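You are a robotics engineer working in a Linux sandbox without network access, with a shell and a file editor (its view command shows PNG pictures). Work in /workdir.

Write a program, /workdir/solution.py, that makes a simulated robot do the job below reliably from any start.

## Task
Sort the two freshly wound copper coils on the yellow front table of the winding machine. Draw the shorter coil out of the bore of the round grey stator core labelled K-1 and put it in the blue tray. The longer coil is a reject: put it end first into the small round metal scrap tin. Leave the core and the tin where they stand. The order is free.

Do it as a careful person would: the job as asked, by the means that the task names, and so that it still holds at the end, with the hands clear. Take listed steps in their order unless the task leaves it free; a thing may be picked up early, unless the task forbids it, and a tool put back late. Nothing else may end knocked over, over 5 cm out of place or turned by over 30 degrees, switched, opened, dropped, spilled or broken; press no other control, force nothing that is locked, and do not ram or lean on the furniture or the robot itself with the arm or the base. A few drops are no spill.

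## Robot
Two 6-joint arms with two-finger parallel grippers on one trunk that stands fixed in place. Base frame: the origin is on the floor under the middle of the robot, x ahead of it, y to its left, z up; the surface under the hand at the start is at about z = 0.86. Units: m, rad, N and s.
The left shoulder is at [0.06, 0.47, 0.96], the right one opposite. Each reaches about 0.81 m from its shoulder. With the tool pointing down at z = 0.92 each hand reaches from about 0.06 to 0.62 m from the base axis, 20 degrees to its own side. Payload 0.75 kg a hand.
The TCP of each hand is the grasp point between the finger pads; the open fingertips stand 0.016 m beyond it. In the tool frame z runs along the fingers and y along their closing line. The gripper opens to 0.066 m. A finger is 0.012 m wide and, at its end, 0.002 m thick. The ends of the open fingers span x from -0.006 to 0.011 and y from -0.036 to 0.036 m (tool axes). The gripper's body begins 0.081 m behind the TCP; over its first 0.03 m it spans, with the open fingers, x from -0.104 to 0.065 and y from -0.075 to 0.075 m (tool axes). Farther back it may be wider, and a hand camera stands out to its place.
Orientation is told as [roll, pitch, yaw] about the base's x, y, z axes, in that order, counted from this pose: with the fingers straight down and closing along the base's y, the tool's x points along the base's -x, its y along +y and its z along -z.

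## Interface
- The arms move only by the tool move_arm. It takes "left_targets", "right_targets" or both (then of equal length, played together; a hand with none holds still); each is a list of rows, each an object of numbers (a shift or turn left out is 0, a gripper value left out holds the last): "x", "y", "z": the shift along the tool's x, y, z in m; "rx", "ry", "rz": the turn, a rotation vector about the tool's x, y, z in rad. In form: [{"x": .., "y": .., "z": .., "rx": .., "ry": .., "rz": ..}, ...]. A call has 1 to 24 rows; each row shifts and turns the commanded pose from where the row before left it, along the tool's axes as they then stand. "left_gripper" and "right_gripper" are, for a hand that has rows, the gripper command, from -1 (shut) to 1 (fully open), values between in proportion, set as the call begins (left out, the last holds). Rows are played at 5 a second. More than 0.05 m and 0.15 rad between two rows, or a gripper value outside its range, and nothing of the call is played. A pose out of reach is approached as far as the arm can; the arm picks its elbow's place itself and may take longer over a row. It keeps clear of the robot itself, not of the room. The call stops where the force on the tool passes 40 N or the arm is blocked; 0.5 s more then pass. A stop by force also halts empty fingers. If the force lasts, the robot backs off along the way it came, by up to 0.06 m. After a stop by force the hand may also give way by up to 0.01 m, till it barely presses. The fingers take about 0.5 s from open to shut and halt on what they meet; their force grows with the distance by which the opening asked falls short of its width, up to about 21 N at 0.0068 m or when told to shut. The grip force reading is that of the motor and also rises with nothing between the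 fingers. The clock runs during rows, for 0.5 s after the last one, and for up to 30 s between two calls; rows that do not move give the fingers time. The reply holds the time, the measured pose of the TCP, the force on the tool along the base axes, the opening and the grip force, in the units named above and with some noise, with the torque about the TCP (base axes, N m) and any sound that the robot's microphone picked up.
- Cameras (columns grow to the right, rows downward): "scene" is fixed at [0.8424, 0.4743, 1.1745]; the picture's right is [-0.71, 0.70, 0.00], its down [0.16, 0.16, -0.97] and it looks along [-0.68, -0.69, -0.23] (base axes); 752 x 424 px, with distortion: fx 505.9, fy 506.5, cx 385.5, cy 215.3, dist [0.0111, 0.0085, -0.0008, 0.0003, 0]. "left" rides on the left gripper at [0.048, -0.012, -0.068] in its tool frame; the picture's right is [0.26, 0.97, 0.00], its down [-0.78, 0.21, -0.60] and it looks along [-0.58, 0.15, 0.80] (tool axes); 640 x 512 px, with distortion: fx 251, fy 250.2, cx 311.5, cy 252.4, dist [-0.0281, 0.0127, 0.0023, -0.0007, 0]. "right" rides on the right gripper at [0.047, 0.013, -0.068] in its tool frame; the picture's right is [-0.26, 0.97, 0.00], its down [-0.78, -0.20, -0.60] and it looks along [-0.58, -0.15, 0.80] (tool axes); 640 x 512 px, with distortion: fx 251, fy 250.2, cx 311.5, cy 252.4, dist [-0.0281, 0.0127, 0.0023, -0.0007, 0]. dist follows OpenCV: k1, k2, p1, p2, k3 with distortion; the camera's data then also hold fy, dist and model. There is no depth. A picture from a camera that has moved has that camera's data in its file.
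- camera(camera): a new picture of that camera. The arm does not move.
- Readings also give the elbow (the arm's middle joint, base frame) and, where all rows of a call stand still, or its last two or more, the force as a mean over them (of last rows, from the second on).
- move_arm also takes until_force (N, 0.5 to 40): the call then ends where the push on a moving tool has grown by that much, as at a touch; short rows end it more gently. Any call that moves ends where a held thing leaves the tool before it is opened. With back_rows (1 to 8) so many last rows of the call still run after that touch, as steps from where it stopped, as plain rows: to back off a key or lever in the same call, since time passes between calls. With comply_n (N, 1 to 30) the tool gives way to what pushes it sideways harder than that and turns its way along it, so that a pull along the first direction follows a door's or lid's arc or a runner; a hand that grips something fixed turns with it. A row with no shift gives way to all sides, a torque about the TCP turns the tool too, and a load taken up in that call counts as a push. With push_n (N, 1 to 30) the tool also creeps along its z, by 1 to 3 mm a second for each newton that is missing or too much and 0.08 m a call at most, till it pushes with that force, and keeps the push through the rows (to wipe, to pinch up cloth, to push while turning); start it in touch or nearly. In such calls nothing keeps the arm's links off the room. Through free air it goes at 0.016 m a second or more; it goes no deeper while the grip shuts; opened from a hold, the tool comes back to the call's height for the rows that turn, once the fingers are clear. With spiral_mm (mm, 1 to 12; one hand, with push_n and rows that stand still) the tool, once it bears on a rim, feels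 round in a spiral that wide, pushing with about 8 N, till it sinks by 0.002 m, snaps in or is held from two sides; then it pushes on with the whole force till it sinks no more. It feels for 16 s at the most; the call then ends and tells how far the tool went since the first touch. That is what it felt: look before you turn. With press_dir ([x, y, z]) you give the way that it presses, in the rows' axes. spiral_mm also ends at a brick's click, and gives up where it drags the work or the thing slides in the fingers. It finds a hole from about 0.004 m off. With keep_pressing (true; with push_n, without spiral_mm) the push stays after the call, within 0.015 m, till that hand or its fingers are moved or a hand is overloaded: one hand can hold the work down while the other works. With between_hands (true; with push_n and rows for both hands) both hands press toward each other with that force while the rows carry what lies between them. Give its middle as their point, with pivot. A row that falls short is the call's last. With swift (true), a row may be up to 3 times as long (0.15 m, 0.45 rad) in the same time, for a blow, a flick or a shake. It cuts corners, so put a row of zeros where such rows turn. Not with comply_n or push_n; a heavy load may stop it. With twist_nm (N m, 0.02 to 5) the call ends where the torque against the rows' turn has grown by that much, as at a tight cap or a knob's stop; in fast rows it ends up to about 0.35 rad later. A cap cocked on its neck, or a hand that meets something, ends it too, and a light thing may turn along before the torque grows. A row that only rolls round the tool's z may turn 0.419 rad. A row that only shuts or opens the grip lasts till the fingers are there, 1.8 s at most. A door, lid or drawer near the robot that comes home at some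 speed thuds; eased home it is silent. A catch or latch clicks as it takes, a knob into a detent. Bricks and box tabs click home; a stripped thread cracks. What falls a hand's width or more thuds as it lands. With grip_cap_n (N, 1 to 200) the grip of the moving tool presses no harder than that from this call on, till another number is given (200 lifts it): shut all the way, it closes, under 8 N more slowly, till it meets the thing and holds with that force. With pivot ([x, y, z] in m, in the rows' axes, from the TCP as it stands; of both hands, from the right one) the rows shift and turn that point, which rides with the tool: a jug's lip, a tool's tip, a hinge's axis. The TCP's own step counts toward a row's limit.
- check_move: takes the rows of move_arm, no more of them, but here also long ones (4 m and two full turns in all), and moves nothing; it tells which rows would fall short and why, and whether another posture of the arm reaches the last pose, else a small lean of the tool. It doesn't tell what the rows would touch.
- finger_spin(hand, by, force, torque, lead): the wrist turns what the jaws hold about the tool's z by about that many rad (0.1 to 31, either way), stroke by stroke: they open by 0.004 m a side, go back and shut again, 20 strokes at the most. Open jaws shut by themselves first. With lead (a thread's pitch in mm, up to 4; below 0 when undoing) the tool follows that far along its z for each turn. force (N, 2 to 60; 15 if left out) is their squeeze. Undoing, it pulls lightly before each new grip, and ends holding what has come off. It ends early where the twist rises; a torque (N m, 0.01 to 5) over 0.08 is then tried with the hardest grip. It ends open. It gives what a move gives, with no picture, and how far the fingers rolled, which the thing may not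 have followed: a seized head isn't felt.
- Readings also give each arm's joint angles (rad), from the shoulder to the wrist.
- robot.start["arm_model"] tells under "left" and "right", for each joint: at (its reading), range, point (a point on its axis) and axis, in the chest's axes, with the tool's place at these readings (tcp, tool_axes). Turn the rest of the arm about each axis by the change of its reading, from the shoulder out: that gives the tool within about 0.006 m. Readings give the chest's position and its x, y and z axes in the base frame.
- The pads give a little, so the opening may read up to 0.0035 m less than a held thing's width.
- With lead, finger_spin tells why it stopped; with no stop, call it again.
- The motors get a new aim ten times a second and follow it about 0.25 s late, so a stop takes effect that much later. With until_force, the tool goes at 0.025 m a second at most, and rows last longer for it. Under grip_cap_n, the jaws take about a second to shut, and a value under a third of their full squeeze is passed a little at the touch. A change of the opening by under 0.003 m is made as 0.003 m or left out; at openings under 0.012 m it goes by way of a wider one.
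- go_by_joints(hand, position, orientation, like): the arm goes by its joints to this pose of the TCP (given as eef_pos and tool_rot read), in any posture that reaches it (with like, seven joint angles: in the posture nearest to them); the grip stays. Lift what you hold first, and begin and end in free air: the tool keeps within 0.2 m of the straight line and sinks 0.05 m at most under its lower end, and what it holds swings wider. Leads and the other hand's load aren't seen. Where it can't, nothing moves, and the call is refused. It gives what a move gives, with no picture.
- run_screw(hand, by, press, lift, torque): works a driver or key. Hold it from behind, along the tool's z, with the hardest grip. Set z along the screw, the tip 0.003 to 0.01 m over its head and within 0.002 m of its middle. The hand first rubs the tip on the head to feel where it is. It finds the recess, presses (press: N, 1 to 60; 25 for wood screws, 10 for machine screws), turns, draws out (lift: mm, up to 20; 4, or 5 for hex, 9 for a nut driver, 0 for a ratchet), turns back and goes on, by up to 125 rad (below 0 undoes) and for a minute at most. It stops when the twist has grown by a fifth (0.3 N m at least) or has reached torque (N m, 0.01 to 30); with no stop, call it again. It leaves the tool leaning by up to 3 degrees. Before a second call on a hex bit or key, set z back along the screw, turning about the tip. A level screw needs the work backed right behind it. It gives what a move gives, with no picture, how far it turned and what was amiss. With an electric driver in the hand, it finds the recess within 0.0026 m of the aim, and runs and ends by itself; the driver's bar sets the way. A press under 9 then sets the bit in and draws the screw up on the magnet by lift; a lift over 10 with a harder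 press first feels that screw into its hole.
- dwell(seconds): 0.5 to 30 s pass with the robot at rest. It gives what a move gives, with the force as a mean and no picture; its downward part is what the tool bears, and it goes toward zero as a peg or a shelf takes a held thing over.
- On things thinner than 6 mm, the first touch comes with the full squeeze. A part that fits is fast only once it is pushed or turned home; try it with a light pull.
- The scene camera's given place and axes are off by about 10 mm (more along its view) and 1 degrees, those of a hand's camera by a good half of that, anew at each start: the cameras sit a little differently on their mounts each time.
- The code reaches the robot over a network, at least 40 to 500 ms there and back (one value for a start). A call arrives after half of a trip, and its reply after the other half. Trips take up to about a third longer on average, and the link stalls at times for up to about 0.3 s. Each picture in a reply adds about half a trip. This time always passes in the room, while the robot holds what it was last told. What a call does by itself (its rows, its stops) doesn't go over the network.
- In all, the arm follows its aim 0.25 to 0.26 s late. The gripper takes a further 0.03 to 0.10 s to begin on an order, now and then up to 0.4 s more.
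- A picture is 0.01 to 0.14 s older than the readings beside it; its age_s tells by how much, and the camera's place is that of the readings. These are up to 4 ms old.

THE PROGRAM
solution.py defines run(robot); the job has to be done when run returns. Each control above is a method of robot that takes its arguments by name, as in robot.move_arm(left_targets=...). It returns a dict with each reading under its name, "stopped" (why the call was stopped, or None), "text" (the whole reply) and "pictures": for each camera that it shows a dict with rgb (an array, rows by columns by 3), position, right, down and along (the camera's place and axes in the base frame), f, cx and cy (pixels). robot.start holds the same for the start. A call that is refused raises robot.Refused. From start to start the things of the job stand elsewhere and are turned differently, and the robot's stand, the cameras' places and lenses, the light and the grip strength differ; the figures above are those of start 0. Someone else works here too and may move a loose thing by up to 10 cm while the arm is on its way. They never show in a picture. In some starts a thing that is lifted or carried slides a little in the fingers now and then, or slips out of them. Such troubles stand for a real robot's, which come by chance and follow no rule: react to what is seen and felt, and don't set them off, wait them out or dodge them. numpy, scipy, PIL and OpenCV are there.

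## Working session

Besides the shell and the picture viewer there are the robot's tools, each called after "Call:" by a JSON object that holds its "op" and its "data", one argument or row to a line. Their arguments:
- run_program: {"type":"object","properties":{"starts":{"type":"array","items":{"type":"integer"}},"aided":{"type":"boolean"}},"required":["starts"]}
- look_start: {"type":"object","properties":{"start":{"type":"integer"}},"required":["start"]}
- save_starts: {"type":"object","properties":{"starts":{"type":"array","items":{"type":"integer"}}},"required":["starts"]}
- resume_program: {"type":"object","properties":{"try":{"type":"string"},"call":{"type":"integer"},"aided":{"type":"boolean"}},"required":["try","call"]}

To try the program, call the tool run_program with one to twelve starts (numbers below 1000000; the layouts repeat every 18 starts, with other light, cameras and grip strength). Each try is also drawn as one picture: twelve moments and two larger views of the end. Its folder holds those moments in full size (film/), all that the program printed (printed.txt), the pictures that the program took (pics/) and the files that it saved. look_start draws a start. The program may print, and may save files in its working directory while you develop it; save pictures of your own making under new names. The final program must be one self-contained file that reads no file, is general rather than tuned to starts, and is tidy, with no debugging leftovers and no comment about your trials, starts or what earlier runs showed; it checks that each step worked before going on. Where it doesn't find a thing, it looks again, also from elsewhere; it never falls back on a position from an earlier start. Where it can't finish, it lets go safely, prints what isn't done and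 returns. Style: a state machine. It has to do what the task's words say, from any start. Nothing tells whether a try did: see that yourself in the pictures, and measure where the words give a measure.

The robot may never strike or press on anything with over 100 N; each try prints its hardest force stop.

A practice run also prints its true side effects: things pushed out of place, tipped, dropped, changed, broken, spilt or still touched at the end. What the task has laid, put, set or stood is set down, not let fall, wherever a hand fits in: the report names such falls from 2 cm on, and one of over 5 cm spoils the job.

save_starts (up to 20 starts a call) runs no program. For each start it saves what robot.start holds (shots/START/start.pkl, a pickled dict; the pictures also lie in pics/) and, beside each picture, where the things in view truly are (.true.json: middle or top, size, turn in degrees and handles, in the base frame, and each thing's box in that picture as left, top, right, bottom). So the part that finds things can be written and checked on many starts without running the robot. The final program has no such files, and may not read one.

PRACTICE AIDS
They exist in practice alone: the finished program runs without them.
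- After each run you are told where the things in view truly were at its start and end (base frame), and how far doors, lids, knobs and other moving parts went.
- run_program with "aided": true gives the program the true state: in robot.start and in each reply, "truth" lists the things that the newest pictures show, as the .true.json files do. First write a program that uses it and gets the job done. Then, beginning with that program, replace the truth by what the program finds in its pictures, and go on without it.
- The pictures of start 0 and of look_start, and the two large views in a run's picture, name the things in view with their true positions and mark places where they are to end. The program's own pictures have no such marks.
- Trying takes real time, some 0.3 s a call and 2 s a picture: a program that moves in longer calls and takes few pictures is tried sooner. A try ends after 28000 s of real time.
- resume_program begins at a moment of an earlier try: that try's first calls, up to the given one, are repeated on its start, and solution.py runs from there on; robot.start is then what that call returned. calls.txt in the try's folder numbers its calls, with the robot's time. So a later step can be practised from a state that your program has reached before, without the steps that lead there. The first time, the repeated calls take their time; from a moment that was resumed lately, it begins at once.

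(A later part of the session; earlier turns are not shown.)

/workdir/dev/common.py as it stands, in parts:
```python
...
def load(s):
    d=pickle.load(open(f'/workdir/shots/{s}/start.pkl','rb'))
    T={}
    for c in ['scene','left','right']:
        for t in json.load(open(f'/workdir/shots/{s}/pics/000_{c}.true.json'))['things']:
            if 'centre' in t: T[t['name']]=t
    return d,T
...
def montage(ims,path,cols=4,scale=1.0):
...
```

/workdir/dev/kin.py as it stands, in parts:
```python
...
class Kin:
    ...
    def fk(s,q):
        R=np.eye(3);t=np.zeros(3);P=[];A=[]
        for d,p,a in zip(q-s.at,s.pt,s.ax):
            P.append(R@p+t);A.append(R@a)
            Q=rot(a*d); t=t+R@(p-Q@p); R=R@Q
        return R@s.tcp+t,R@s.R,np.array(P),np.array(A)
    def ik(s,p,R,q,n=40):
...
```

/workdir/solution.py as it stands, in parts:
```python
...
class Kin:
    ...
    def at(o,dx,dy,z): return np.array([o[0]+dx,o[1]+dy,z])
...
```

View /workdir/pics/z.png

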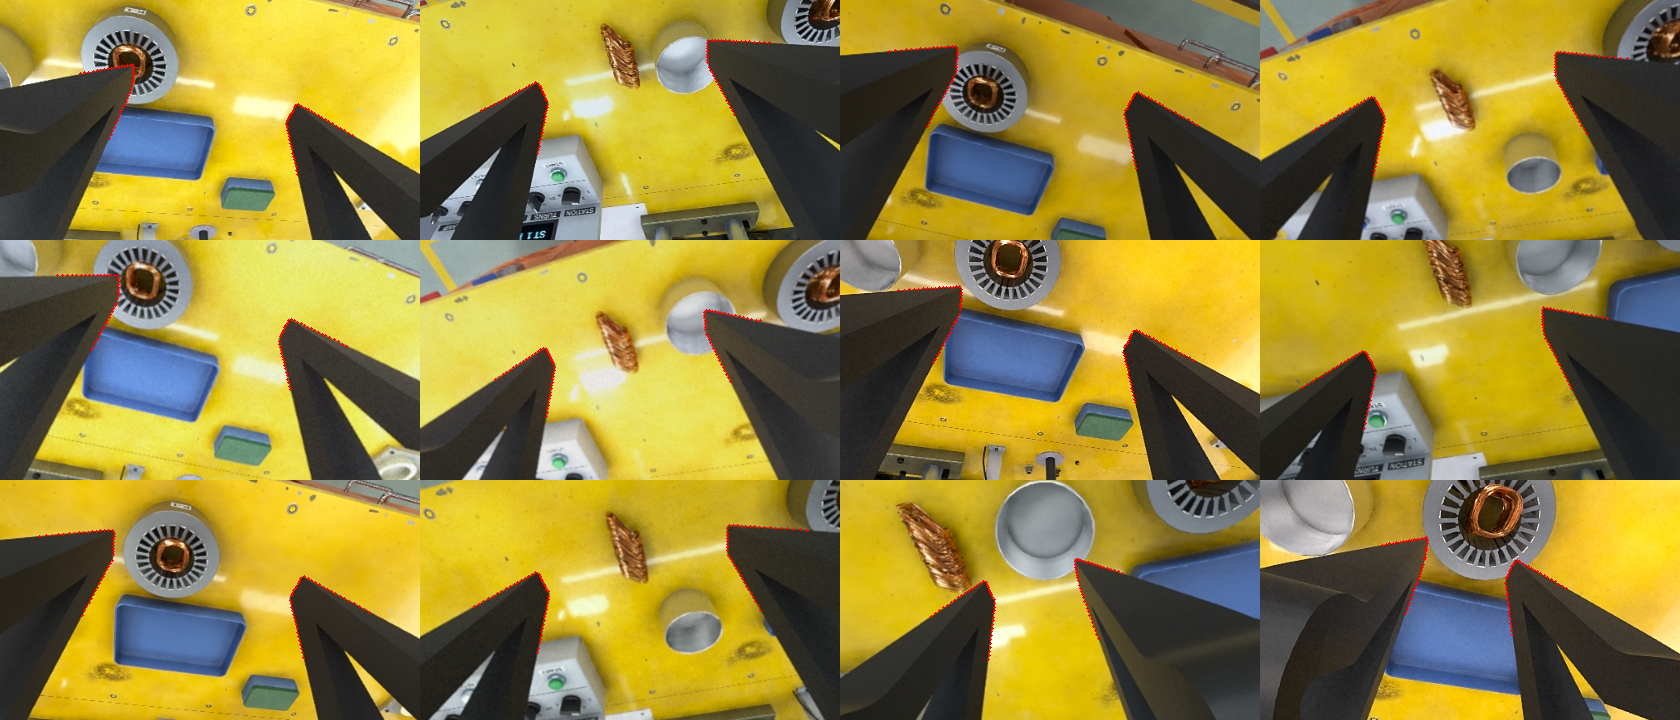

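```bash
cd /workdir/dev; cat > vis.py <<'EOF'
import cv2
import numpy as np
from scipy.optimize import least_squares
from scipy.spatial.transform import Rotation

TABLE_Z = 0.86
CORE_R, CORE_H = 0.055, 0.04
TIN_R, TIN_H = 0.04, 0.055
TRAY_HALF, TRAY_H, TRAY_CORNER = np.array([0.095, 0.065]), 0.028, 0.015
# Outline of a fingertip as the hand camera sees it (tool axes; y outward from the pad).
FINGERTIP = np.array([[0.0144, 0.0116, -0.008], [0.0098, 0.0003, 0.016],
                      [0.0001, 0.0, 0.015], [-0.0081, 0.0021, -0.008]])
UP = np.array([0.0, 0.0, 1.0])
TOOL_DOWN = np.diag([-1.0, 1.0, -1.0])


def rot(v):
    return cv2.Rodrigues(np.asarray(v, float))[0]


def rotvec(m):
    return Rotation.from_matrix(m).as_rotvec()


def unit(v):
    return v / np.linalg.norm(v, axis=-1, keepdims=True)


def ramp(x, zero, one):
    return np.clip((x - zero) / (one - zero), 0, 1)


def sample(image, px, border=0.0):
    px = np.asarray(px, np.float32)
    flat = px.reshape(-1, px.shape[-2], 2)
    return cv2.remap(image, flat, None, cv2.INTER_LINEAR, borderValue=border).reshape(px.shape[:-1])


class View:
    def __init__(self, picture):
        self.pos = np.array(picture['position'], float)
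        self.rot = Rotation.from_matrix(np.array([picture[k] for k in ('right', 'down', 'along')]).T).as_matrix()
        self.focal = np.array([picture['f'], picture.get('fy', picture['f'])])
        self.centre = np.array([picture['cx'], picture['cy']])
        self.dist = np.array(picture.get('dist', np.zeros(5)), float)
        self.rgb = picture['rgb']
        rgb = cv2.GaussianBlur(self.rgb.astype(np.float32) / 255, (0, 0), 0.7)
        hue, sat, self.value = cv2.split(cv2.cvtColor(rgb, cv2.COLOR_RGB2HSV))
        r, g, b = cv2.split(rgb)
        table = (hue > 38) & (hue < 68) & (sat > 0.55) & (self.value > 0.4)
        table_hue = np.median(hue[table]) if table.sum() > 2000 else 48.0
        self.warmth = (np.minimum(r, g) - b) / (self.value + 0.03)
        self.blue = (ramp((b - r) / (self.value + 0.03), 0.28, 0.40) * (self.value > 0.15) * (hue > 200) * (hue < 245)).astype(np.float32)
        self.yellow = (ramp(self.warmth, 0.12, 0.32) * (hue > 33) * (hue < 75)).astype(np.float32)
        self.copper = (((hue < table_hue - 12) | (hue > 355)) & (sat > 0.3) & (self.value > 0.12)).astype(np.float32)
        self.grey = (ramp(self.warmth, 0.26, 0.10) * (1 - self.blue) * (1 - self.copper) * ramp(self.value, 0.12, 0.22)).astype(np.float32)
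        self.clear = np.ones_like(self.value)

    def pixels(self, q):
        """Pixels of points given in the camera's own axes."""
        xy = np.clip(q[..., :2] / np.maximum(q[..., 2:], 1e-4), -3, 3)
        x, y = xy[..., 0], xy[..., 1]
        k1, k2, p1, p2, k3 = self.dist
        r2 = x * x + y * y
        k = 1 + r2 * (k1 + r2 * (k2 + r2 * k3))
        bent = np.stack([x * k + 2 * p1 * x * y + p2 * (r2 + 2 * x * x),
                         y * k + p1 * (r2 + 2 * y * y) + 2 * p2 * x * y], -1)
        return bent * self.focal + self.centre

    def project(self, points):
        return self.pixels((points - self.pos) @ self.rot)

    def rays(self, px):
        k = np.array([[self.focal[0], 0, self.centre[0]], [0, self.focal[1], self.centre[1]], [0, 0, 1]])
        xy = cv2.undistortPoints(np.asarray(px, float).reshape(-1, 1, 2), k, self.dist)[:, 0]
        return np.c_[xy, np.ones(len(xy))] @ self.rot.T


def find_edges(image, px, normal, reach):
    """Offsets along the normals at which the image rises most steeply, and by how much."""
    steps = np.arange(-reach - 1.5, reach + 1.51, 0.25)
    profile = sample(image, px[:, None] + steps[None, :, None] * normal[:, None], np.nan)
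    rise = np.nan_to_num(profile[:, 12:] - profile[:, :-12])
    best = rise.argmax(1)
    near = np.abs(np.arange(rise.shape[1]) - best[:, None]) <= 6
    weight = near * np.maximum(rise - 0.6 * rise.max(1, keepdims=True), 0) + 1e-9
    return weight @ steps[6:-6] / weight.sum(1), rise.max(1)


def fingertip_outline(opening):
    points, ahead, sides = [], [], []
    for side in (-1, 1):
        corners = (FINGERTIP + [0, opening / 2, 0]) * [1, side, 1]
        for a, b in zip(corners, corners[1:]):
            t = np.linspace(0.1, 0.9, 12)[:, None]
            points.append(a + t * (b - a))
            ahead.append(a + (t + 0.01) * (b - a))
            sides += [side] * len(t)
    return np.vstack(points), np.vstack(ahead), np.array(sides)[:, None]


def calibrate_mount(view, pos, rotation, opening):
    """The hand camera's place in the tool frame, from the fingertips in its picture, and the share of their outline that fits."""
    points, ahead, sides = fingertip_outline(opening)
    light = np.minimum(view.value, 0.6)

    def outline(place):
        px = view.pixels((points - place) @ rotation)
        along = unit(view.pixels((ahead - place) @ rotation) - px)
        return px, along[:, ::-1] * [-1, 1] * sides

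    across, depth = np.arange(-0.016, 0.0161, 0.001), np.arange(-0.028, 0.0281, 0.002)
    places = pos + np.stack(np.meshgrid(across, across, depth), -1).reshape(-1, 3) @ rotation.T
    px, normal = view.pixels((points - places[:, None]) @ rotation), outline(pos)[1]
    score = (sample(light, px + 4 * normal) - np.maximum(sample(light, px - 4 * normal, 1.0), 0.22)).mean(1)
    pos = places[score.argmax()]
    for reach in (6, 3):
        px, normal = outline(pos)
        offset, rise = find_edges(light, px, normal, reach)
        seen, sure = px + offset[:, None] * normal, rise > 0.08
        fit = least_squares(lambda p: ((outline(p)[0] - seen) * normal).sum(1) * sure, pos, x_scale=0.003, loss='cauchy')
        pos = fit.x
    return pos, np.mean(sure & (np.abs(fit.fun) < 1.5))


def mask_fingers(view, pos, rotation, opening):
    for side in (-1, 1):
        a, b, c, d = view.pixels(((FINGERTIP + [0, opening / 2, 0]) * [1, side, 1] - pos) @ rotation)
        outer, inner = b + 900 * unit(a - b), c + 900 * unit(d - c)
        shape = np.array([outer, b, c, inner, outer + inner - b]).round().astype(np.int32)
        cv2.fillPoly(view.clear, [shape], 0)
        cv2.polylines(view.clear, [shape], True, 0, 9)


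def circle(radius, z, n=90):
    a = np.linspace(0, 2 * np.pi, n, endpoint=False)
    out = np.c_[np.cos(a), np.sin(a), 0 * a]
    return out * radius + z * UP, out


def rounded_box(half, corner, z, n=120):
    pts, outs = [], []
    for k in range(4):
        turn = rot(UP * k * np.pi / 2)
        a, b = half[::-1] if k % 2 else half
        t = np.linspace(-b + corner, b - corner, int(b / 0.003))
        pts.append(np.c_[0 * t + a, t, 0 * t + z] @ turn.T)
        outs.append(np.tile(turn[:, 0], (len(t), 1)))
    return np.vstack(pts), np.vstack(outs)
EOF
cat > truepose.py <<'EOF'
from common import *
from vis import *
import sys
np.set_printoptions(precision=1,suppress=True,linewidth=200)
_,_,NOM=pickle.load(open('fing2.pkl','rb'))
def objs(T):
    O=[]
    p,o=circle(CORE_R-0.0,TABLE_Z+CORE_H);O.append(('core',p+np.r_[T['bare stator core']['centre'][:2],0],o))
    p,o=circle(TIN_R,TABLE_Z+TIN_H,60);O.append(('tin',p+np.r_[T['scrap tin']['centre'][:2],0],o))
    p,o=rounded_box(TRAY_HALF,TRAY_CORNER,TABLE_Z+TRAY_H);Z=rot(UP*np.radians(T['coil tray']['yaw']))
    O.append(('tray',p@Z.T+np.r_[T['coil tray']['centre'][:2],0],o@Z.T))
    return O
def truepose(v,T,dbg=None):
    O=objs(T);P=np.vstack([o[1] for o in O]);N=np.vstack([o[2] for o in O]);kind=np.concatenate([[i]*len(o[1]) for i,o in enumerate(O)])
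    # tray: keep only the rim parts that are silhouette (outer wall faces away)
    keep=(kind!=2)|(((v.pos-P)*N).sum(1)<0)
    P,N,kind=P[keep],N[keep],kind[keep]
    g=np.radians(np.arange(-8,8.1,0.7));G=np.stack(np.meshgrid(g,g,g),-1).reshape(-1,3)
    Rs=Rotation.from_rotvec(G).as_matrix()@v.rot
    sc=0
    for k,im in ((0,v.grey),(1,v.grey),(2,v.blue)):
        m=kind==k
        a=v.pixels(np.einsum('pi,gij->gpj',(P-0.005*N)[m][::3]-v.pos,Rs));b=v.pixels(np.einsum('pi,gij->gpj',(P+0.005*N)[m][::3]-v.pos,Rs))
        sc=sc+((sample(im,a)-sample(im,b))*sample(v.clear,a)*sample(v.clear,b)).sum(1)
    x=np.r_[0,0,0,G[np.argmax(sc)]];p0,R0_=v.pos.copy(),v.rot.copy()
    def pr(x,P): return v.pixels((P-p0-x[:3])@rot(x[3:])@R0_)
    for W in (12,8,5,3,2):
        px=pr(x,P);t=unit(pr(x,P+1e-4*np.cross(UP,N))-px);n=t[:,::-1]*[-1,1];n*=np.sign(((pr(x,P+1e-4*N)-px)*n).sum(1))[:,None]
        o1,r1=find_edges(v.warmth,px,n,W);
        b=v.rgb[...,2].astype(np.float32)/255
        o1,r1=find_edges(-cv2.GaussianBlur(b,(0,0),0.6),px,n,W)
        seen=px+o1[:,None]*n;ok=(r1>0.08)&(sample(v.clear,seen)>0.9)&(sample(v.warmth,seen+3*n)>0.15)
        f=least_squares(lambda x:np.r_[((pr(x,P)-seen)*n).sum(1)*ok,x[:3]/0.02,x[3:]/0.2],x,x_scale=0.01,loss='cauchy',f_scale=W/4)
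        x=f.x
    inl=ok&(np.abs(f.fun[:len(P)])<1.2)
    if dbg is not None:
        im=v.rgb.copy()
        for q,i in zip(pr(x,P),inl): cv2.circle(im,tuple(int(u) for u in q.round()),1,(255,0,0) if i else (0,0,0),-1)
        dbg.append(im)
    return p0+x[:3],rot(x[3:])@R0_,[int(inl[kind==k].sum()) for k in range(3)],np.sqrt(np.mean(f.fun[:len(P)][inl]**2)) if inl.any() else 9
if __name__=='__main__':
  out=[];dbg=[]
  for s in [1,2,3,9]:
    L=pickle.load(open(f'../runs/003_start{s}/log.pkl','rb'));d,T=load(s);mount={}
    for h in ('left','right'):
        mount[h],q=calibrate_mount(View(d['pictures'][h]),*NOM[h],d[h+'_opening'])
    for h,r,c in [(h,d,d) for h in ('right','left')]+L[1:]:
        v=View(c['pictures'][h]);Rt=v.rot@NOM[h][1].T;pt=v.pos-Rt@NOM[h][0]
        v.pos=pt+Rt@mount[h];mask_fingers(v,mount[h],NOM[h][1],r[h+'_opening'])
        p,R,n,e=truepose(v,T,dbg)
        Rt2=R@NOM[h][1].T;pt2=p-Rt2@mount[h]
        dr=np.degrees(rotvec(Rt2@Rt.T))
        q=np.array(r[h+'_joint angles'])[[0,1,3,4,5,6]]
        print(s,h[0],n,'%.2f'%e,'dp',(pt2-pt)*1e3,'dr',dr,'dr_tool',Rt.T@dr,'q',q)
        out.append((s,h,q,pt,Rt,pt2,Rt2,n,e))
  pickle.dump(out,open('tp.pkl','wb'));montage(dbg[19:39],'../pics/z.png',5,0.6)
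EOF
time python3 truepose.py
```

```text
1 r [54, 55, 0] 0.42 dp [17.7 -6.3  8.5] dr [-1.9  2.5 -1.1] dr_tool [1.9 2.6 1.1] q [1.  0.2 1.2 0.  1.8 1. ]
1 l [59, 0, 73] 0.30 dp [-2.7 -0.1 -2.2] dr [-4.8  3.4  2.6] dr_tool [ 4.9  3.5 -2.5] q [1.  0.2 1.2 0.  1.8 1. ]
1 r [56, 8, 41] 0.26 dp [ 5.6 -2.3 -0.9] dr [-1.4  0.4 -2.2] dr_tool [1.4 0.4 2.2] q [0.8 0.4 0.9 0.  1.9 0.8]
1 r [38, 60, 0] 0.36 dp [ 7.2 -4.4  1.4] dr [-1.4  1.5 -1.9] dr_tool [1.4 1.5 1.9] q [0.9 0.6 0.9 0.  1.6 0.9]
1 r [73, 33, 31] 0.37 dp [ 3.8 -2.   2.9] dr [-1.   0.9 -2.7] dr_tool [1.7 1.3 2.1] q [ 1.1  0.1  1.6 -0.3  1.1  0.7]
1 r [49, 48, 52] 0.23 dp [ 3.8 -0.8 -0.6] dr [-1.4  0.8 -2.6] dr_tool [-0.3  1.6  2.6] q [ 0.8  0.7  0.4 -0.   2.1 -0.4]
1 r [28, 59, 44] 0.27 dp [ 1.9 -3.3 -1.1] dr [-0.5  0.4 -2.5] dr_tool [-1.5 -0.5  2.1] q [ 0.9  0.3  1.1 -0.3  1.5 -2.2]
1 r [35, 45, 19] 0.25 dp [ 1.9 -4.2 -1.4] dr [-0.4  0.2 -2.3] dr_tool [-1.3 -0.2  2. ] q [ 0.9  0.2  1.4 -0.4  1.3 -2.1]
1 r [25, 27, 0] 0.33 dp [ 0.9 -3.6  1.4] dr [-0.9  0.5 -2.7] dr_tool [-1.9 -0.5  2.1] q [ 0.9  0.1  1.7 -0.4  1.1 -2.1]
1 r [29, 53, 7] 0.32 dp [ 2.4 -4.5 -2.7] dr [-0.   0.2 -2. ] dr_tool [-0.9 -0.2  1.8] q [ 0.9  0.2  1.6 -0.4  1.1 -2.1]
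1 r [4, 7, 0] 0.11 dp [ 0.9 -3.8 -0.7] dr [-0.3  0.1 -2.5] dr_tool [-1.3 -0.2  2.2] q [ 0.9  0.1  1.9 -0.4  0.9 -2. ]
1 r [39, 48, 31] 0.49 dp [10.4 -4.8 -2.7] dr [ 0.2  1.8 -0.6] dr_tool [-0.8  1.3  1.2] q [ 0.8 -0.2  1.9 -0.1  0.9  0.2]
1 r [31, 39, 28] 0.51 dp [ 9.6 -3.9 -0. ] dr [ 0.3  1.6 -0.4] dr_tool [-0.4  1.1  1.2] q [ 0.9 -0.2  2.3 -1.   0.2  1.1]
1 l [86, 0, 73] 0.34 dp [-1.2 -0.6  2.8] dr [-5.3  3.5  3.9] dr_tool [ 5.3  3.5 -3.8] q [0.9 0.5 1.1 0.  1.6 0.9]
1 l [73, 29, 42] 0.40 dp [-0.4  0.7  3.1] dr [-5.2  5.1  4. ] dr_tool [ 5.1  0.6 -6.5] q [ 1.   0.1  1.7 -0.1  1.   0.4]
1 l [90, 29, 56] 0.32 dp [ 0.8 -2.5  3.5] dr [-4.5  4.2  1.5] dr_tool [ 5.  -3.6 -1.6] q [ 0.9  0.6  0.5 -0.   2.  -0.5]
1 l [74, 56, 30] 0.28 dp [-0.9 -0.1 -2.5] dr [-4.1  4.8  2.1] dr_tool [-2.9 -4.9 -3.5] q [ 1.   0.5  0.9 -0.4  1.6 -2.2]
1 l [72, 43, 15] 0.20 dp [-3.8  0.8 -2.7] dr [-3.9  4.3  3.6] dr_tool [-2.1 -4.4 -4.8] q [ 1.   0.4  1.2 -0.4  1.3 -2.1]
2 r [73, 42, 4] 0.33 dp [ 3.9 -6.1  1.9] dr [-0.3  3.2 -1.2] dr_tool [0.3 3.2 1.2] q [1.1 0.4 0.9 0.  1.9 1.1]
2 l [69, 41, 58] 0.35 dp [ 0.7 -5.7  0.7] dr [-2.   0.7  2.7] dr_tool [ 2.   0.8 -2.7] q [0.9 0.1 1.3 0.  1.7 0.9]
2 r [87, 60, 52] 0.35 dp [ 3.4 -5.9  0.7] dr [-0.1  2.7 -0.7] dr_tool [0.1 2.7 0.7] q [0.9 0.7 0.4 0.  2.1 0.9]
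2 r [50, 60, 0] 0.30 dp [ 2.7 -5.8  2. ] dr [-0.2  3.  -1.3] dr_tool [0.2 2.9 1.3] q [0.9 0.8 0.5 0.  1.9 0.9]
2 r [74, 60, 30] 0.38 dp [ 4.7 -7.8 -2.8] dr [ 0.4  3.2 -2.4] dr_tool [-0.5  2.6  3. ] q [ 1.2  0.2  1.4 -0.3  1.1  0.7]
2 r [45, 56, 39] 0.25 dp [-0.3 -6.8 -6. ] dr [ 1.1  2.9 -1.7] dr_tool [ 0.3 -2.9  2. ] q [ 1.   0.4  0.9 -0.4  1.6 -2.2]
2 r [47, 47, 20] 0.22 dp [-0.3 -7.2 -3.4] dr [ 0.9  2.6 -2.2] dr_tool [-0.  -2.6  2.3] q [ 1.   0.4  1.2 -0.4  1.4 -2.1]
2 r [37, 31, 0] 0.40 dp [-0.7 -6.9 -6.1] dr [ 1.5  2.5 -2.9] dr_tool [ 0.2 -2.5  3.2] q [ 1.   0.2  1.6 -0.4  1.1 -2. ]
2 r [42, 25, 9] 0.24 dp [ 1.  -7.  -1.7] dr [ 0.7  2.7 -2.3] dr_tool [-0.3 -2.7  2.4] q [ 0.9  0.3  1.4 -0.4  1.2 -2.1]
2 r [13, 30, 0] 0.28 dp [ 1.2 -4.1 -9.6] dr [ 2.   2.2 -2.8] dr_tool [ 0.7 -2.3  3.3] q [ 1.   0.3  1.7 -0.4  1.  -2. ]
2 r [51, 60, 28] 0.43 dp [ 4.4 -4.6 -5.1] dr [ 1.2  3.3 -2.1] dr_tool [-1.6  1.8  3.4] q [ 0.9 -0.   1.7 -0.1  0.9  0.3]
2 r [17, 41, 34] 0.34 dp [10.7 -8.6 -0.3] dr [ 0.5  2.  -4. ] dr_tool [2.3 1.2 3.6] q [ 1.  -0.1  2.2 -1.1  0.3  1.3]
2 l [84, 60, 0] 0.22 dp [ 3.1 -5.4  1.6] dr [-1.7  1.2  2.4] dr_tool [ 1.7  1.2 -2.4] q [ 0.9  0.5  0.7 -0.   2.   0.9]
2 l [72, 54, 31] 0.21 dp [ 0.9 -5.2  1.7] dr [-1.5  0.7  2.8] dr_tool [ 2.   0.7 -2.6] q [0.8 0.6 0.8 0.1 1.9 0.9]
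2 l [80, 22, 73] 0.37 dp [ 0.2 -4.6  1.4] dr [-2.1  0.8  3.2] dr_tool [ 2.1  0.8 -3.2] q [0.9 0.4 1.3 0.  1.5 0.9]
2 l [70, 21, 51] 0.45 dp [-0.6 -5.2  6. ] dr [-2.9  1.5  3.3] dr_tool [ 1.5 -0.7 -4.3] q [ 0.9 -0.1  1.8 -0.1  1.   0.3]
2 l [90, 59, 55] 0.39 dp [-0.9 -8.9  2.2] dr [-2.1 -0.4  2.5] dr_tool [-0.  -2.2 -2.5] q [ 0.8  0.4  0.9 -0.   1.8 -0.5]
2 l [72, 21, 43] 0.25 dp [-6.  -3.6  0.1] dr [-5.2  0.2  1.7] dr_tool [-4.  -0.3 -3.6] q [ 1.   0.3  1.2 -0.4  1.5 -2.2]
2 l [65, 12, 21] 0.19 dp [-6.1 -6.1 -0.2] dr [-4.2  0.8  1.7] dr_tool [-3.1 -0.9 -3.3] q [ 1.   0.3  1.4 -0.4  1.2 -2.1]
3 r [60, 47, 14] 0.31 dp [-0.3  6.7 -3.4] dr [ 1.2 -1.6  0.9] dr_tool [-1.2 -1.7 -0.9] q [0.9 0.1 1.3 0.  1.8 0.9]
3 l [80, 47, 61] 0.37 dp [ 4.9 -9.1 -2.1] dr [ 1.3 -3.8  0.5] dr_tool [-1.3 -3.7 -0.5] q [1.  0.3 1.1 0.  1.8 1. ]
3 r [74, 55, 52] 0.27 dp [-0.7  7.4 -1.6] dr [ 1.  -1.6  1. ] dr_tool [-1.  -1.6 -1. ] q [0.9 0.3 1.1 0.  1.8 0.9]
3 r [90, 55, 18] 0.30 dp [-1.5  6.5 -4.1] dr [ 1.3 -1.4  0.8] dr_tool [-1.1 -1.4 -1. ] q [0.9 0.5 0.8 0.1 1.9 0.9]
3 r [44, 53, 1] 0.35 dp [-2.9  7.1 -2.1] dr [ 0.8 -2.   1.1] dr_tool [-0.8 -2.  -1.1] q [0.9 0.5 1.1 0.  1.6 0.9]
3 r [66, 60, 36] 0.31 dp [-5.   8.7  1.1] dr [ 1.4 -0.9  2.4] dr_tool [-1.9 -1.5 -1.7] q [ 1.3  0.   1.7 -0.4  1.1  0.9]
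3 r [49, 60, 52] 0.24 dp [-2.1  8.8 -2.6] dr [ 0.4 -1.   0.8] dr_tool [ 0.8 -0.8 -0.9] q [ 0.9  0.4  0.8  0.   1.9 -0.3]
3 r [35, 60, 48] 0.30 dp [-6.4  7.7 -2.7] dr [ 0.1 -2.4  1.2] dr_tool [ 0.6  2.4 -1. ] q [ 1.1  0.1  1.3 -0.4  1.5 -2.1]
3 r [44, 56, 33] 0.31 dp [-6.5  8.9  0.3] dr [-0.2 -2.3  1.6] dr_tool [ 0.4  2.3 -1.5] q [ 1.1  0.1  1.5 -0.4  1.3 -2. ]
3 r [38, 43, 0] 0.40 dp [-6.6  7.9 -0.9] dr [ 0.4 -2.2  1.6] dr_tool [ 1.   2.2 -1.3] q [ 1.  -0.   1.9 -0.4  1.1 -2. ]
3 r [39, 39, 11] 0.32 dp [-5.7  8.3  0.3] dr [-0.3 -2.3  1.8] dr_tool [ 0.5  2.3 -1.7] q [ 1.   0.1  1.7 -0.4  1.1 -2. ]
3 r [15, 41, 0] 0.38 dp [-4.7  8.7 -1.7] dr [ 0.6 -1.5  2.5] dr_tool [ 1.6  1.5 -2. ] q [ 1.   0.   2.  -0.5  1.  -1.9]
3 r [54, 55, 31] 0.37 dp [-1.3  8.2  0.7] dr [ 1.2 -1.3  2.1] dr_tool [-1.1 -1.8 -1.8] q [ 1.  -0.3  2.  -0.2  0.9  0.3]
3 r [29, 39, 32] 0.49 dp [-10.5  11.1   2.1] dr [-0.4 -0.5  3.6] dr_tool [-2.6 -0.1 -2.6] q [ 1.1 -0.3  2.4 -1.2  0.3  1.4]
3 l [90, 60, 9] 0.32 dp [ 2.9 -9.7 -2.5] dr [ 1.4 -3.4  1.5] dr_tool [-1.4 -3.4 -1.4] q [1.  0.6 0.5 0.  2.  1. ]
3 l [77, 49, 31] 0.31 dp [ 2.2 -9.1 -5.4] dr [ 2.  -3.7  0.7] dr_tool [-1.8 -3.7 -1. ] q [1.  0.6 0.7 0.1 1.9 1. ]
3 l [79, 17, 69] 0.41 dp [ 3.2 -7.8 -3. ] dr [ 1.3 -4.  -0.8] dr_tool [-1.3 -4.   0.7] q [1.  0.4 1.2 0.  1.5 1. ]
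3 l [71, 19, 59] 0.45 dp [  1.1 -12.7   5. ] dr [ 1.2 -3.4 -1.8] dr_tool [-2.1 -1.9  3. ] q [ 1.1 -0.   1.8 -0.2  1.   0.5]
3 l [90, 60, 58] 0.36 dp [  3.3 -11.5  -1.6] dr [ 2.1 -4.   0.5] dr_tool [-4.3  1.3 -0.5] q [ 1.   0.5  0.8 -0.   1.8 -0.4]
3 l [89, 34, 66] 0.34 dp [  0.5 -10.9   4.6] dr [ 0.3 -4.6 -0.5] dr_tool [0.1 4.6 0.5] q [ 1.1  0.3  1.1 -0.4  1.6 -2.1]
3 l [67, 24, 28] 0.20 dp [  0.6 -13.6   3.6] dr [ 0.8 -4.1 -1.9] dr_tool [-0.1  4.2  2. ] q [ 1.1  0.3  1.4 -0.4  1.3 -1.9]
9 r [49, 34, 0] 0.19 dp [10.1  2.3  5.5] dr [ 0.7  1.6 -0.4] dr_tool [-0.7  1.6  0.4] q [1.  0.2 1.1 0.  1.9 1. ]
9 l [62, 25, 49] 0.33 dp [ 5.  -1.9 -0.3] dr [ 0.4 -0.7 -0.8] dr_tool [-0.5 -0.8  0.8] q [1.  0.2 1.2 0.  1.8 1. ]
9 r [66, 54, 26] 0.32 dp [ 1.7  3.4 -1.9] dr [ 1.4 -0.2 -1.6] dr_tool [-1.4 -0.2  1.6] q [0.8 0.4 0.9 0.  1.9 0.8]
9 r [42, 29, 0] 0.25 dp [2.1 2.7 0. ] dr [ 1.3  0.2 -1.5] dr_tool [-1.3  0.2  1.5] q [0.9 0.6 0.9 0.  1.6 0.9]
9 r [74, 39, 23] 0.48 dp [1.3 1.8 2. ] dr [ 1.9  0.9 -0.6] dr_tool [-1.5 -0.2  1.5] q [ 1.1  0.1  1.6 -0.3  1.1  0.7]
9 r [54, 51, 37] 0.32 dp [ 0.6  5.7 -0.4] dr [ 1.5 -0.1 -1.4] dr_tool [-0.4 -1.4  1.4] q [ 0.8  0.7  0.4 -0.   2.1 -0.4]
9 r [38, 52, 41] 0.35 dp [-2.9  3.  -0.9] dr [ 1.9  0.5 -1.1] dr_tool [ 1.3 -0.5  1.8] q [ 0.9  0.3  1.1 -0.3  1.5 -2.2]
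9 r [35, 41, 12] 0.31 dp [-2.6  1.9 -1.6] dr [ 2.3  0.6 -1.1] dr_tool [ 1.7 -0.6  2. ] q [ 0.9  0.2  1.4 -0.4  1.3 -2.1]
9 r [35, 28, 0] 0.34 dp [-5.8  3.8  0.9] dr [ 1.8  0.5 -2.2] dr_tool [ 0.7 -0.5  2.8] q [ 0.9  0.1  1.8 -0.4  1.1 -2.1]
9 r [31, 37, 0] 0.30 dp [-2.   2.1  0.1] dr [ 2.1  0.8 -1.2] dr_tool [ 1.4 -0.8  2. ] q [ 0.9  0.2  1.6 -0.4  1.1 -2.1]
9 r [8, 0, 0] 0.25 dp [-0.   3.3  0.7] dr [ 1.8  0.5 -0.7] dr_tool [ 1.4 -0.5  1.4] q [ 0.9  0.1  1.9 -0.4  0.9 -2. ]
9 r [51, 32, 20] 0.41 dp [3.2 4.2 3.2] dr [ 1.8  0.4 -1. ] dr_tool [-0.9 -0.9  1.7] q [ 0.8 -0.2  1.9 -0.1  0.9  0.2]
9 r [37, 39, 18] 0.47 dp [10.8 -0.1  5.9] dr [1.6 2.6 2.1] dr_tool [-3.4  1.   1.1] q [ 0.9 -0.2  2.3 -1.   0.2  1.1]
9 l [79, 32, 29] 0.35 dp [ 3.1 -1.9 -0.7] dr [ 0.5 -0.8 -0.9] dr_tool [-0.5 -0.8  0.9] q [0.9 0.5 1.1 0.  1.6 0.9]
9 l [79, 29, 42] 0.38 dp [ 2.7 -2.8  1.5] dr [ 0.4 -0.4 -0.9] dr_tool [-0.2 -0.   1.1] q [ 1.   0.1  1.7 -0.2  1.   0.4]
9 l [90, 31, 49] 0.27 dp [ 3.8 -6.4 -0.2] dr [ 1.2 -0.2 -0.1] dr_tool [-0.4  1.1  0.1] q [ 0.9  0.6  0.5  0.   2.  -0.5]
9 l [83, 56, 44] 0.27 dp [ 1.3 -2.5  0.4] dr [ 0.7 -0.5 -0.4] dr_tool [0.5 0.5 0.6] q [ 1.   0.5  0.9 -0.4  1.6 -2.2]
9 l [74, 57, 19] 0.26 dp [ 0.5 -3.   0. ] dr [ 0.9 -0.6 -0.8] dr_tool [0.5 0.6 1.1] q [ 1.   0.4  1.2 -0.4  1.3 -2.1]
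real	0m27.903s
user	0m21.070s
sys	0m2.400s
```

```bash
cd /workdir/dev; cat > errfit.py <<'EOF'
from common import *
from kin import *
from scipy.optimize import least_squares
np.set_printoptions(precision=1,suppress=True,linewidth=200)
D=pickle.load(open('tp.pkl','rb'))
for s in [1,2,3,9]:
  d,T=load(s)
  for h in ('left','right'):
    k=Kin(d,h);R=[x for x in D if x[0]==s and x[1]==h and min(x[7][:2])>=17 and x[7][2]>=9]
    def rj(x,mode):
        o=[]
        for _,_,q,pt,Rt,p2,R2,n,e in R:
            p0,R0_,P,A=k.fk(q)
            if mode=='const': dp,dr=x[:3],x[3:6]
            elif mode=='joint':
                p1,R1,_,_=k.fk(q+x[3:9]);dp=p1-p0+x[:3];dr=rotvec(R1@R0_.T)
            elif mode=='jointonly':
                p1,R1,_,_=k.fk(q+x[3:9]);dp=p1-p0;dr=rotvec(R1@R0_.T)
            elif mode=='j+tool':
                p1,R1,_,_=k.fk(q+x[3:9]);dp=p1-p0+x[:3]+Rt@x[12:15];dr=rotvec(R1@R0_.T)+Rt@x[9:12]
            elif mode=='c+tool':
                dp=x[:3]+Rt@x[12:15];dr=x[3:6]+Rt@x[9:12]
            o.append(np.r_[(p2-pt-dp)*1e3,np.degrees(rotvec(R2@Rt.T)-dr)*3])
        return np.array(o)
    for mode in ('const','jointonly','joint','c+tool','j+tool'):
        f=least_squares(lambda x:np.r_[rj(x,mode).ravel(),x[:3]/0.01,x[3:9]/0.04,x[9:12]/0.008,x[12:]/0.002],np.zeros(15))
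        r=rj(f.x,mode)
        print(s,h[0],len(R),'%-9s'%mode,'rms',np.sqrt((r**2).mean(0))/[1,1,1,3,3,3],'t',f.x[:3]*1e3,'q',np.degrees(f.x[3:9]),*(('tool',np.degrees(f.x[9:12]),f.x[12:]*1e3) if 'tool' in mode else ()))
EOF
python3 errfit.py
```

```text
1 l 4 const     rms [1.7 1.3 3.  0.5 0.4 1. ] t [-1.1 -0.2  0.4] q [-4.4  4.6  2.8  0.   0.   0. ]
1 l 4 jointonly rms [1.4 0.9 0.9 0.6 0.3 0.3] t [0. 0. 0.] q [-2.1 -0.5  0.3  6.1 -0.7  1.5]
1 l 4 joint     rms [1.1 0.7 0.3 0.6 0.3 0.3] t [-0.6  3.9  7.1] q [-1.9  0.3  0.4  6.  -1.4  1.8]
1 l 4 c+tool    rms [1.3 0.7 2.2 0.3 0.4 1. ] t [-0.1  0.6 -1. ] q [-4.4  4.5  2.6 -0.   0.   0. ] tool [ 0.2 -0.1 -0.1] [-2.4  0.2 -1.7]
1 l 4 j+tool    rms [0.7 0.5 0.3 0.2 0.2 0.1] t [2.6 5.8 5. ] q [-1.4  0.   0.4  5.7 -1.4  2.2] tool [ 0.6 -0.3 -0.1] [-1.   0.2 -0.3]
1 r 6 const     rms [3.5 1.4 1.7 0.6 0.6 1. ] t [ 5.2 -3.2 -0.5] q [-0.5  0.9 -1.8  0.   0.   0. ]
1 r 6 jointonly rms [3.  1.9 1.9 0.4 0.6 0.9] t [0. 0. 0.] q [-0.5  0.8 -1.  -0.2  1.2  1.4]
1 r 6 joint     rms [2.4 1.6 1.8 0.5 0.1 0.6] t [13.8 -9.2  4.3] q [ 1.7  0.9 -0.5 -0.7  1.4  3.6]
1 r 6 c+tool    rms [2.5 1.2 1.8 0.5 0.3 0.8] t [ 4.3 -4.2  0.1] q [-0.8  0.6 -0.9  0.  -0.   0. ] tool [-0.4  0.3  1.2] [-2.4 -0.8  1.1]
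1 r 6 j+tool    rms [1.5 1.3 1.5 0.5 0.1 0.5] t [15.2 -9.3  1.7] q [ 1.8  0.6 -0.3 -0.9  1.4  3.6] tool [-0.2 -0.1  0.2] [-2.5  0.3 -1.7]
2 l 6 const     rms [2.4 1.6 1.9 1.2 0.6 0.5] t [-1.  -5.5  2. ] q [-2.6  0.6  2.7  0.   0.   0. ]
2 l 6 jointonly rms [2.2 1.6 1.4 0.8 0.4 0.2] t [0. 0. 0.] q [-0.2 -0.3  0.1  1.8 -1.4  2.9]
2 l 6 joint     rms [2.1 1.8 1.1 0.7 0.4 0.2] t [3.8 8.4 2.5] q [ 0.8  0.5 -0.6  1.8 -1.5  3.9]
2 l 6 c+tool    rms [0.6 0.8 1.3 0.3 0.4 0.3] t [-2.5 -4.6  1.3] q [-3.1  0.6  1.5 -0.  -0.  -0. ] tool [-1.1  0.4 -1.3] [-3.4 -0.2 -0.9]
2 l 6 j+tool    rms [0.4 0.6 0.6 0.2 0.1 0.1] t [-0.4  5.6  2.4] q [ 0.1 -0.1  0.2  2.1 -2.1  3.1] tool [-0.8  0.4 -0.1] [-3.1 -0.3  0.1]
2 r 7 const     rms [3.6 1.2 2.3 0.4 0.4 0.9] t [ 3.4 -6.8 -2.7] q [ 0.7  2.8 -2.2  0.   0.   0. ]
2 r 7 jointonly rms [1.6 0.9 1.7 0.4 0.2 0.2] t [0. 0. 0.] q [-1.5  0.2 -0.4  2.6  1.4  0.4]
2 r 7 joint     rms [1.6 0.9 1.7 0.4 0.2 0.2] t [ 4.8 -2.6 -0.7] q [-0.8  0.1 -0.4  2.5  1.6  1. ]
2 r 7 c+tool    rms [2.3 1.5 2.3 0.4 0.4 0.8] t [ 2.4 -7.5 -1.2] q [ 0.9  2.9 -2.5 -0.   0.   0. ] tool [ 0.4  0.  -0.5] [-2.2 -0.9  1.9]
2 r 7 j+tool    rms [0.8 0.6 1.6 0.3 0.2 0.2] t [ 7.3 -2.3 -0.7] q [-0.6 -0.4  0.2  2.4  1.5  1.2] tool [0.1 0.  0.1] [-1.7  0.3  0.9]
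3 l 8 const     rms [1.5 1.8 3.7 0.5 0.4 1.2] t [  2.3 -10.5  -0.2] q [ 1.3 -3.9 -0.2  0.   0.   0. ]
3 l 8 jointonly rms [1.1 1.2 0.8 0.4 0.3 0.3] t [0. 0. 0.] q [ 2.   1.5 -1.8 -4.3 -0.5  1.4]
3 l 8 joint     rms [0.6 0.9 0.7 0.3 0.2 0.1] t [-1.9 -1.3  6.6] q [ 1.7  1.5 -0.6 -4.3 -1.5  1.3]
3 l 8 c+tool    rms [1.3 1.1 3.7 0.3 0.2 1.1] t [  1.2 -10.6   2. ] q [ 1.3 -4.  -1.2 -0.   0.  -0. ] tool [-0.2  0.4 -1. ] [-1.5  1.2  2.1]
3 l 8 j+tool    rms [0.4 0.6 0.6 0.2 0.1 0.1] t [-3.5 -3.   5.8] q [ 1.5  1.1 -0.3 -4.3 -1.6  1.1] tool [-0.1  0.3 -0. ] [-1.1  0.1  0.8]
3 r 10 const     rms [3.2 1.2 2.  0.7 0.6 0.8] t [-4.   8.2 -1. ] q [ 0.6 -1.5  1.6  0.   0.   0. ]
3 r 10 jointonly rms [2.  1.2 1.5 0.7 0.5 0.3] t [0. 0. 0.] q [ 1.3  0.   0.4 -1.1 -1.7  0.1]
3 r 10 joint     rms [1.9 0.8 1.2 0.6 0.6 0.4] t [-6.6 -0.1 -0.4] q [ 0.6  0.6 -0.4 -1.  -1.8 -0.7]
3 r 10 c+tool    rms [2.3 1.3 1.8 0.5 0.2 0.6] t [-4.1  7.9 -2.5] q [ 0.3 -1.9  2.1 -0.  -0.  -0. ] tool [-0.9  0.4  0.6] [-2.2  0.  -1.6]
3 r 10 j+tool    rms [0.5 0.6 1.  0.3 0.1 0.1] t [-5.   1.1 -3.1] q [ 0.8  0.  -0.1 -1.3 -1.6 -0.4] tool [-0.7  0.4 -0. ] [-2.2 -0.1  0.1]
9 l 6 const     rms [1.5 1.5 0.7 0.3 0.2 0.3] t [ 2.7 -3.1  0.1] q [ 0.7 -0.5 -0.6  0.   0.   0. ]
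9 l 6 jointonly rms [1.5 2.1 0.7 0.3 0.3 0.2] t [0. 0. 0.] q [ 0.3  0.8 -1.1 -0.9  0.3 -0.5]
9 l 6 joint     rms [1.1 1.3 0.6 0.3 0.2 0.2] t [5.6 0.9 5.9] q [ 0.9  0.5  0.5 -0.9 -0.6  0.2]
9 l 6 c+tool    rms [0.8 1.  0.7 0.2 0.1 0.3] t [ 2.4 -2.7 -0. ] q [ 0.8 -0.6 -0.9 -0.   0.  -0. ] tool [ 0.2 -0.  -0.2] [-1.7  0.4 -0.3]
9 l 6 j+tool    rms [0.4 0.6 0.4 0.2 0.1 0.2] t [5.5 0.1 5.4] q [ 0.8  0.2  0.7 -1.  -0.6  0.2] tool [ 0.2 -0.  -0. ] [-1.6 -0.2  0.3]
9 r 7 const     rms [4.3 1.7 2.7 0.3 0.9 1.2] t [1.7 2.8 0.9] q [ 1.8  0.7 -0.7  0.   0.   0. ]
9 r 7 jointonly rms [3.8 1.9 1.8 0.3 0.6 1.3] t [0. 0. 0.] q [-0.3  0.3 -0.7  1.2 -0.5  1. ]
9 r 7 joint     rms [3.1 2.  1.4 0.6 0.5 0.9] t [ 12.2 -13.4   0.2] q [ 2.   0.9 -1.3  0.7 -0.1  3.2]
9 r 7 c+tool    rms [2.9 2.1 1.  0.4 0.6 0.9] t [-0.7  1.4  3.8] q [ 1.1  0.4  0.9 -0.   0.   0. ] tool [-0.2 -0.1  1.8] [-3.5 -1.3  3.9]
9 r 7 j+tool    rms [2.2 1.5 0.7 0.6 0.4 0.8] t [ 12.5 -12.4   2.5] q [ 2.1  0.3 -0.5  0.5 -0.2  3.2] tool [-0.2 -0.2  0.1] [-3.3 -0.3  3. ]
```

```bash
cd /workdir; cat dev/kin.py > solution.py; cat >> solution.py <<'EOF'
import pickle, time
R0=np.diag([-1.,1,-1])
def pose(head,tilt,flip):
    R=rot([0,0,np.radians(head)])@rot([0,-np.radians(tilt),0])@R0
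    return R@rot([0,0,np.pi]) if flip else R
def run(robot):
    log=[]
    K={h:Kin(robot.start,h) for h in ('left','right')}
    Q={h:K[h].at.copy() for h in K}
    def go(h,p,R,still=1):
        k=K[h];q=k.ik(np.array(p),R,Q[h])
        if q is not None:
            q[5]=(q[5]+np.pi)%(2*np.pi)-np.pi
        if q is None or (q<k.lim[:,0]+.05).any() or (q>k.lim[:,1]-.05).any(): return
        n=1
        while True:
            P=[k.fk(Q[h]+(q-Q[h])*t)[:2] for t in np.linspace(0,1,n+1)]
            D=[np.r_[a[1].T@(b[0]-a[0]),rotvec(a[1].T@b[1])] for a,b in zip(P,P[1:])]
            if max(np.linalg.norm(d[:3]) for d in D)<0.02 and max(np.linalg.norm(d[3:]) for d in D)<0.14:break
            n+=1
        rows=[dict(zip(['x','y','z','rx','ry','rz'],map(float,d))) for d in D]+[{'x':0.0}]*still
        while rows:
            kw={h+'_targets':rows[:24]};rows=rows[24:]
            r=robot.move_arm(**kw)
        log.append((h,Q[h],q,np.array(r[h+'_joint angles'])[k.use],r))
        Q[h]=q
    rng=np.random.default_rng(int(robot.start['left_eef_pos'][1]*1e4))
    go('left',[0.22,0.30,1.1],pose(0,0,0))
    for h,sg in (('right',-1),('left',1)):
        for hd,ti,fl in [(0,25,1),(-sg*80,60,0),(-sg*10,45,0),(0,0,0)]:
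            p=np.array([0.38,sg*0.11,1.04])+rng.uniform(-1,1,3)*[0.05,0.05,0]
            go(h,p+[0,0,0.04],pose(hd,ti,fl))
            go(h,p,pose(hd,ti,fl))
            for i in range(5):
                p=p+rng.normal(size=3)*rng.choice([0.004,0.012]);p[2]=np.clip(p[2],1.01,1.06)
                go(h,p,pose(hd,ti,fl))
            go(h,p+[0,0,0.05],pose(hd,ti,fl))
        go(h,[0.22,sg*0.3,1.1],pose(0,0,0))
    pickle.dump((robot.start,log),open('log.pkl','wb'))
EOF
sed -i 's/^FINGERTIP = .*/FINGERTIP = np.array([[0.0124, 0.0116, -0.008], [0.0078, 0.0003, 0.016],/; s/^ *\[0.0001, 0.0, 0.015\].*/                      [-0.0019, 0.0, 0.015], [-0.0101, 0.0021, -0.008]])/' dev/vis.py; grep -n -A1 "^FINGERTIP" dev/vis.py
```

```text
11:FINGERTIP = np.array([[0.0124, 0.0116, -0.008], [0.0078, 0.0003, 0.016],
12-                      [-0.0019, 0.0, 0.015], [-0.0101, 0.0021, -0.008]])
```

Call:
{"op": "run_program", "data": {
  "starts": [4,5]
}}

```text
start 4: the program ran to its end; ended at 105 s after 68 calls; force stops 0; side effects: none; picture: runs/004_start4/film.png
truly, at the start (base frame, m): short copper coil middle [0.367, 0.07, 0.892], turned -90.0 degrees; coil tray top [0.52, 0.1, 0.863], turned -92.0 degrees; tall copper coil middle [0.39, -0.179, 0.876], turned -90.0 degrees; scrap tin middle [0.517, -0.117, 0.887], turned 51.0 degrees; bare stator core middle [0.37, 0.07, 0.88], turned -90.0 degrees; coil tray middle [0.52, 0.1, 0.874], turned -90.0 degrees; start button middle [0.562, -0.335, 0.925], slid to -0.0 (shut 0.0, open 0.005); index button middle [0.562, -0.41, 0.925], slid to -0.0 (shut 0.0, open 0.005); station dial middle [0.622, -0.332, 0.926], turned to 0.0 degrees (shut 0.0, open 150.0); turns dial middle [0.622, -0.407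, 0.926], turned to 60.0 degrees (shut 0.0, open 120.0); reset button middle [0.562, -0.485, 0.925], slid to -0.0 (shut 0.0, open 0.005)
truly, at the end (base frame, m): short copper coil middle [0.367, 0.07, 0.892], turned -90.0 degrees; coil tray top [0.52, 0.1, 0.863], turned -92.0 degrees; tall copper coil middle [0.39, -0.179, 0.876], turned -90.0 degrees; scrap tin middle [0.517, -0.117, 0.887], turned 51.0 degrees; bare stator core middle [0.37, 0.07, 0.88], turned -90.0 degrees; start button middle [0.562, -0.335, 0.925], slid to -0.0 (shut 0.0, open 0.005); index button middle [0.562, -0.41, 0.925], slid to -0.0 (shut 0.0, open 0.005); coil tray middle [0.52, 0.1, 0.874], turned -90.0 degrees; reset button middle [0.562, -0.485, 0.925], slid to -0.0 (shut 0.0, open 0.005); station dial middle [0.622, -0.332, 0.926], turned to 0.0 degrees (shut 0.0, open 150.0)
truly, parts that move: start button slides from 0 (shut) to 5 (open) mm: -0 at the start, -0 to -0 on the way, -0 at the end; index button slides from 0 (shut) to 5 (open) mm: -0 at the start, -0 to -0 on the way, -0 at the end; station dial turns from 0 (shut) to 150 (open) degrees: 0 at the start, 0 to 0 on the way, 0 at the end; turns dial turns from 0 (shut) to 120 (open) degrees: 60 at the start, 60 to 60 on the way, 60 at the end; reset button slides from 0 (shut) to 5 (open) mm: -0 at the start, -0 to -0 on the way, -0 at the end; forms switch turns from 0 (shut) to 90 (open) degrees: 0 at the start, 0 to 0 on the way, 0 at the end

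start 5: the program ran to its end; ended at 132 s after 68 calls; force stops 0; side effects: none; picture: runs/004_start5/film.png
truly, at the start (base frame, m): short copper coil middle [0.317, 0.07, 0.892], turned -90.0 degrees; coil tray top [0.47, 0.1, 0.863], turned -92.0 degrees; tall copper coil middle [0.34, -0.179, 0.876], turned -90.0 degrees; scrap tin middle [0.259, -0.064, 0.887], turned -5.0 degrees; bare stator core middle [0.32, 0.07, 0.88], turned -90.0 degrees; coil tray middle [0.47, 0.1, 0.874], turned -90.0 degrees; start button middle [0.512, -0.335, 0.925], slid to -0.0 (shut 0.0, open 0.005); station dial middle [0.572, -0.332, 0.926], turned to 0.0 degrees (shut 0.0, open 150.0); index button middle [0.512, -0.41, 0.925], slid to -0.0 (shut 0.0, open 0.005); turns dial middle [0.572, -0.407, 0.926], turned to 60.0 degrees (shut 0.0, open 120.0); reset button middle [0.512, -0.485, 0.925], slid to -0.0 (shut 0.0, open 0.005); sponge middle [0.58, 0.3, 0.876]; forms switch middle [0.572, -0.482, 0.926], turned to 0.0 degrees (shut 0.0, open 90.0)
truly, at the end (base frame, m): short copper coil middle [0.317, 0.07, 0.892], turned -90.0 degrees; coil tray top [0.47, 0.1, 0.863], turned -92.0 degrees; tall copper coil middle [0.34, -0.179, 0.876], turned -90.0 degrees; scrap tin middle [0.259, -0.064, 0.887], turned -5.0 degrees; bare stator core middle [0.32, 0.07, 0.88], turned -90.0 degrees; start button middle [0.512, -0.335, 0.925], slid to -0.0 (shut 0.0, open 0.005); index button middle [0.512, -0.41, 0.925], slid to -0.0 (shut 0.0, open 0.005); reset button middle [0.512, -0.485, 0.925], slid to -0.0 (shut 0.0, open 0.005); coil tray middle [0.47, 0.1, 0.874], turned -90.0 degrees; station dial middle [0.572, -0.332, 0.926], turned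 to 0.0 degrees (shut 0.0, open 150.0); turns dial middle [0.572, -0.407, 0.926], turned to 60.0 degrees (shut 0.0, open 120.0); sponge middle [0.58, 0.3, 0.876]; forms switch middle [0.572, -0.482, 0.926], turned to 0.0 degrees (shut 0.0, open 90.0); air valve middle [0.244, -0.44, 0.675], turned to 90.0 degrees (shut 0.0, open 90.0)
truly, parts that move: start button slides from 0 (shut) to 5 (open) mm: -0 at the start, -0 to -0 on the way, -0 at the end; station dial turns from 0 (shut) to 150 (open) degrees: 0 at the start, 0 to 0 on the way, 0 at the end; index button slides from 0 (shut) to 5 (open) mm: -0 at the start, -0 to -0 on the way, -0 at the end; turns dial turns from 0 (shut) to 120 (open) degrees: 60 at the start, 60 to 60 on the way, 60 at the end; reset button slides from 0 (shut) to 5 (open) mm: -0 at the start, -0 to -0 on the way, -0 at the end; forms switch turns from 0 (shut) to 90 (open) degrees: 0 at the start, 0 to 0 on the way, 0 at the end; clamps switch turns from 0 (shut) to 90 (open) degrees: 0 at the start, 0 to 0 on the way, 0 at the end; air valve turns from 0 (shut) to 90 (open) degrees: 90 at the start, 90 to 90 on the way, 90 at the end
```

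```bash
cd /workdir/dev; python3 -c "
from common import *
np.set_printoptions(precision=0,suppress=True,linewidth=200)
for s in (4,5):
  st,L=pickle.load(open(f'../runs/004_start{s}/log.pkl','rb'))
  ims=[]
  for h in ('right','left'):
    R=[x for x in L if x[0]==h]
    im=np.full((260,6*260,3),255,np.uint8)
    for j in range(6):
      cv2.line(im,(j*260,130),(j*260+255,130),(180,180,180));cv2.line(im,(j*260+130,0),(j*260+130,260),(180,180,180))
      for k in (-2,-1,1,2): cv2.line(im,(j*260+125,130+k*40),(j*260+135,130+k*40),(0,0,0))
      for a,b in zip(R,R[1:]):
        x=np.clip(b[2][j]-a[3][j],-0.06,0.06);y=b[2][j]-b[3][j]
        cv2.circle(im,(int(j*260+130+x*2000),int(130-y*4000)),2,(255,0,0),-1)
    ims.append(im)
  if s==4: A=ims
montage(A+ims,'../pics/z.png',1)
"
```

```text
(no output)
```

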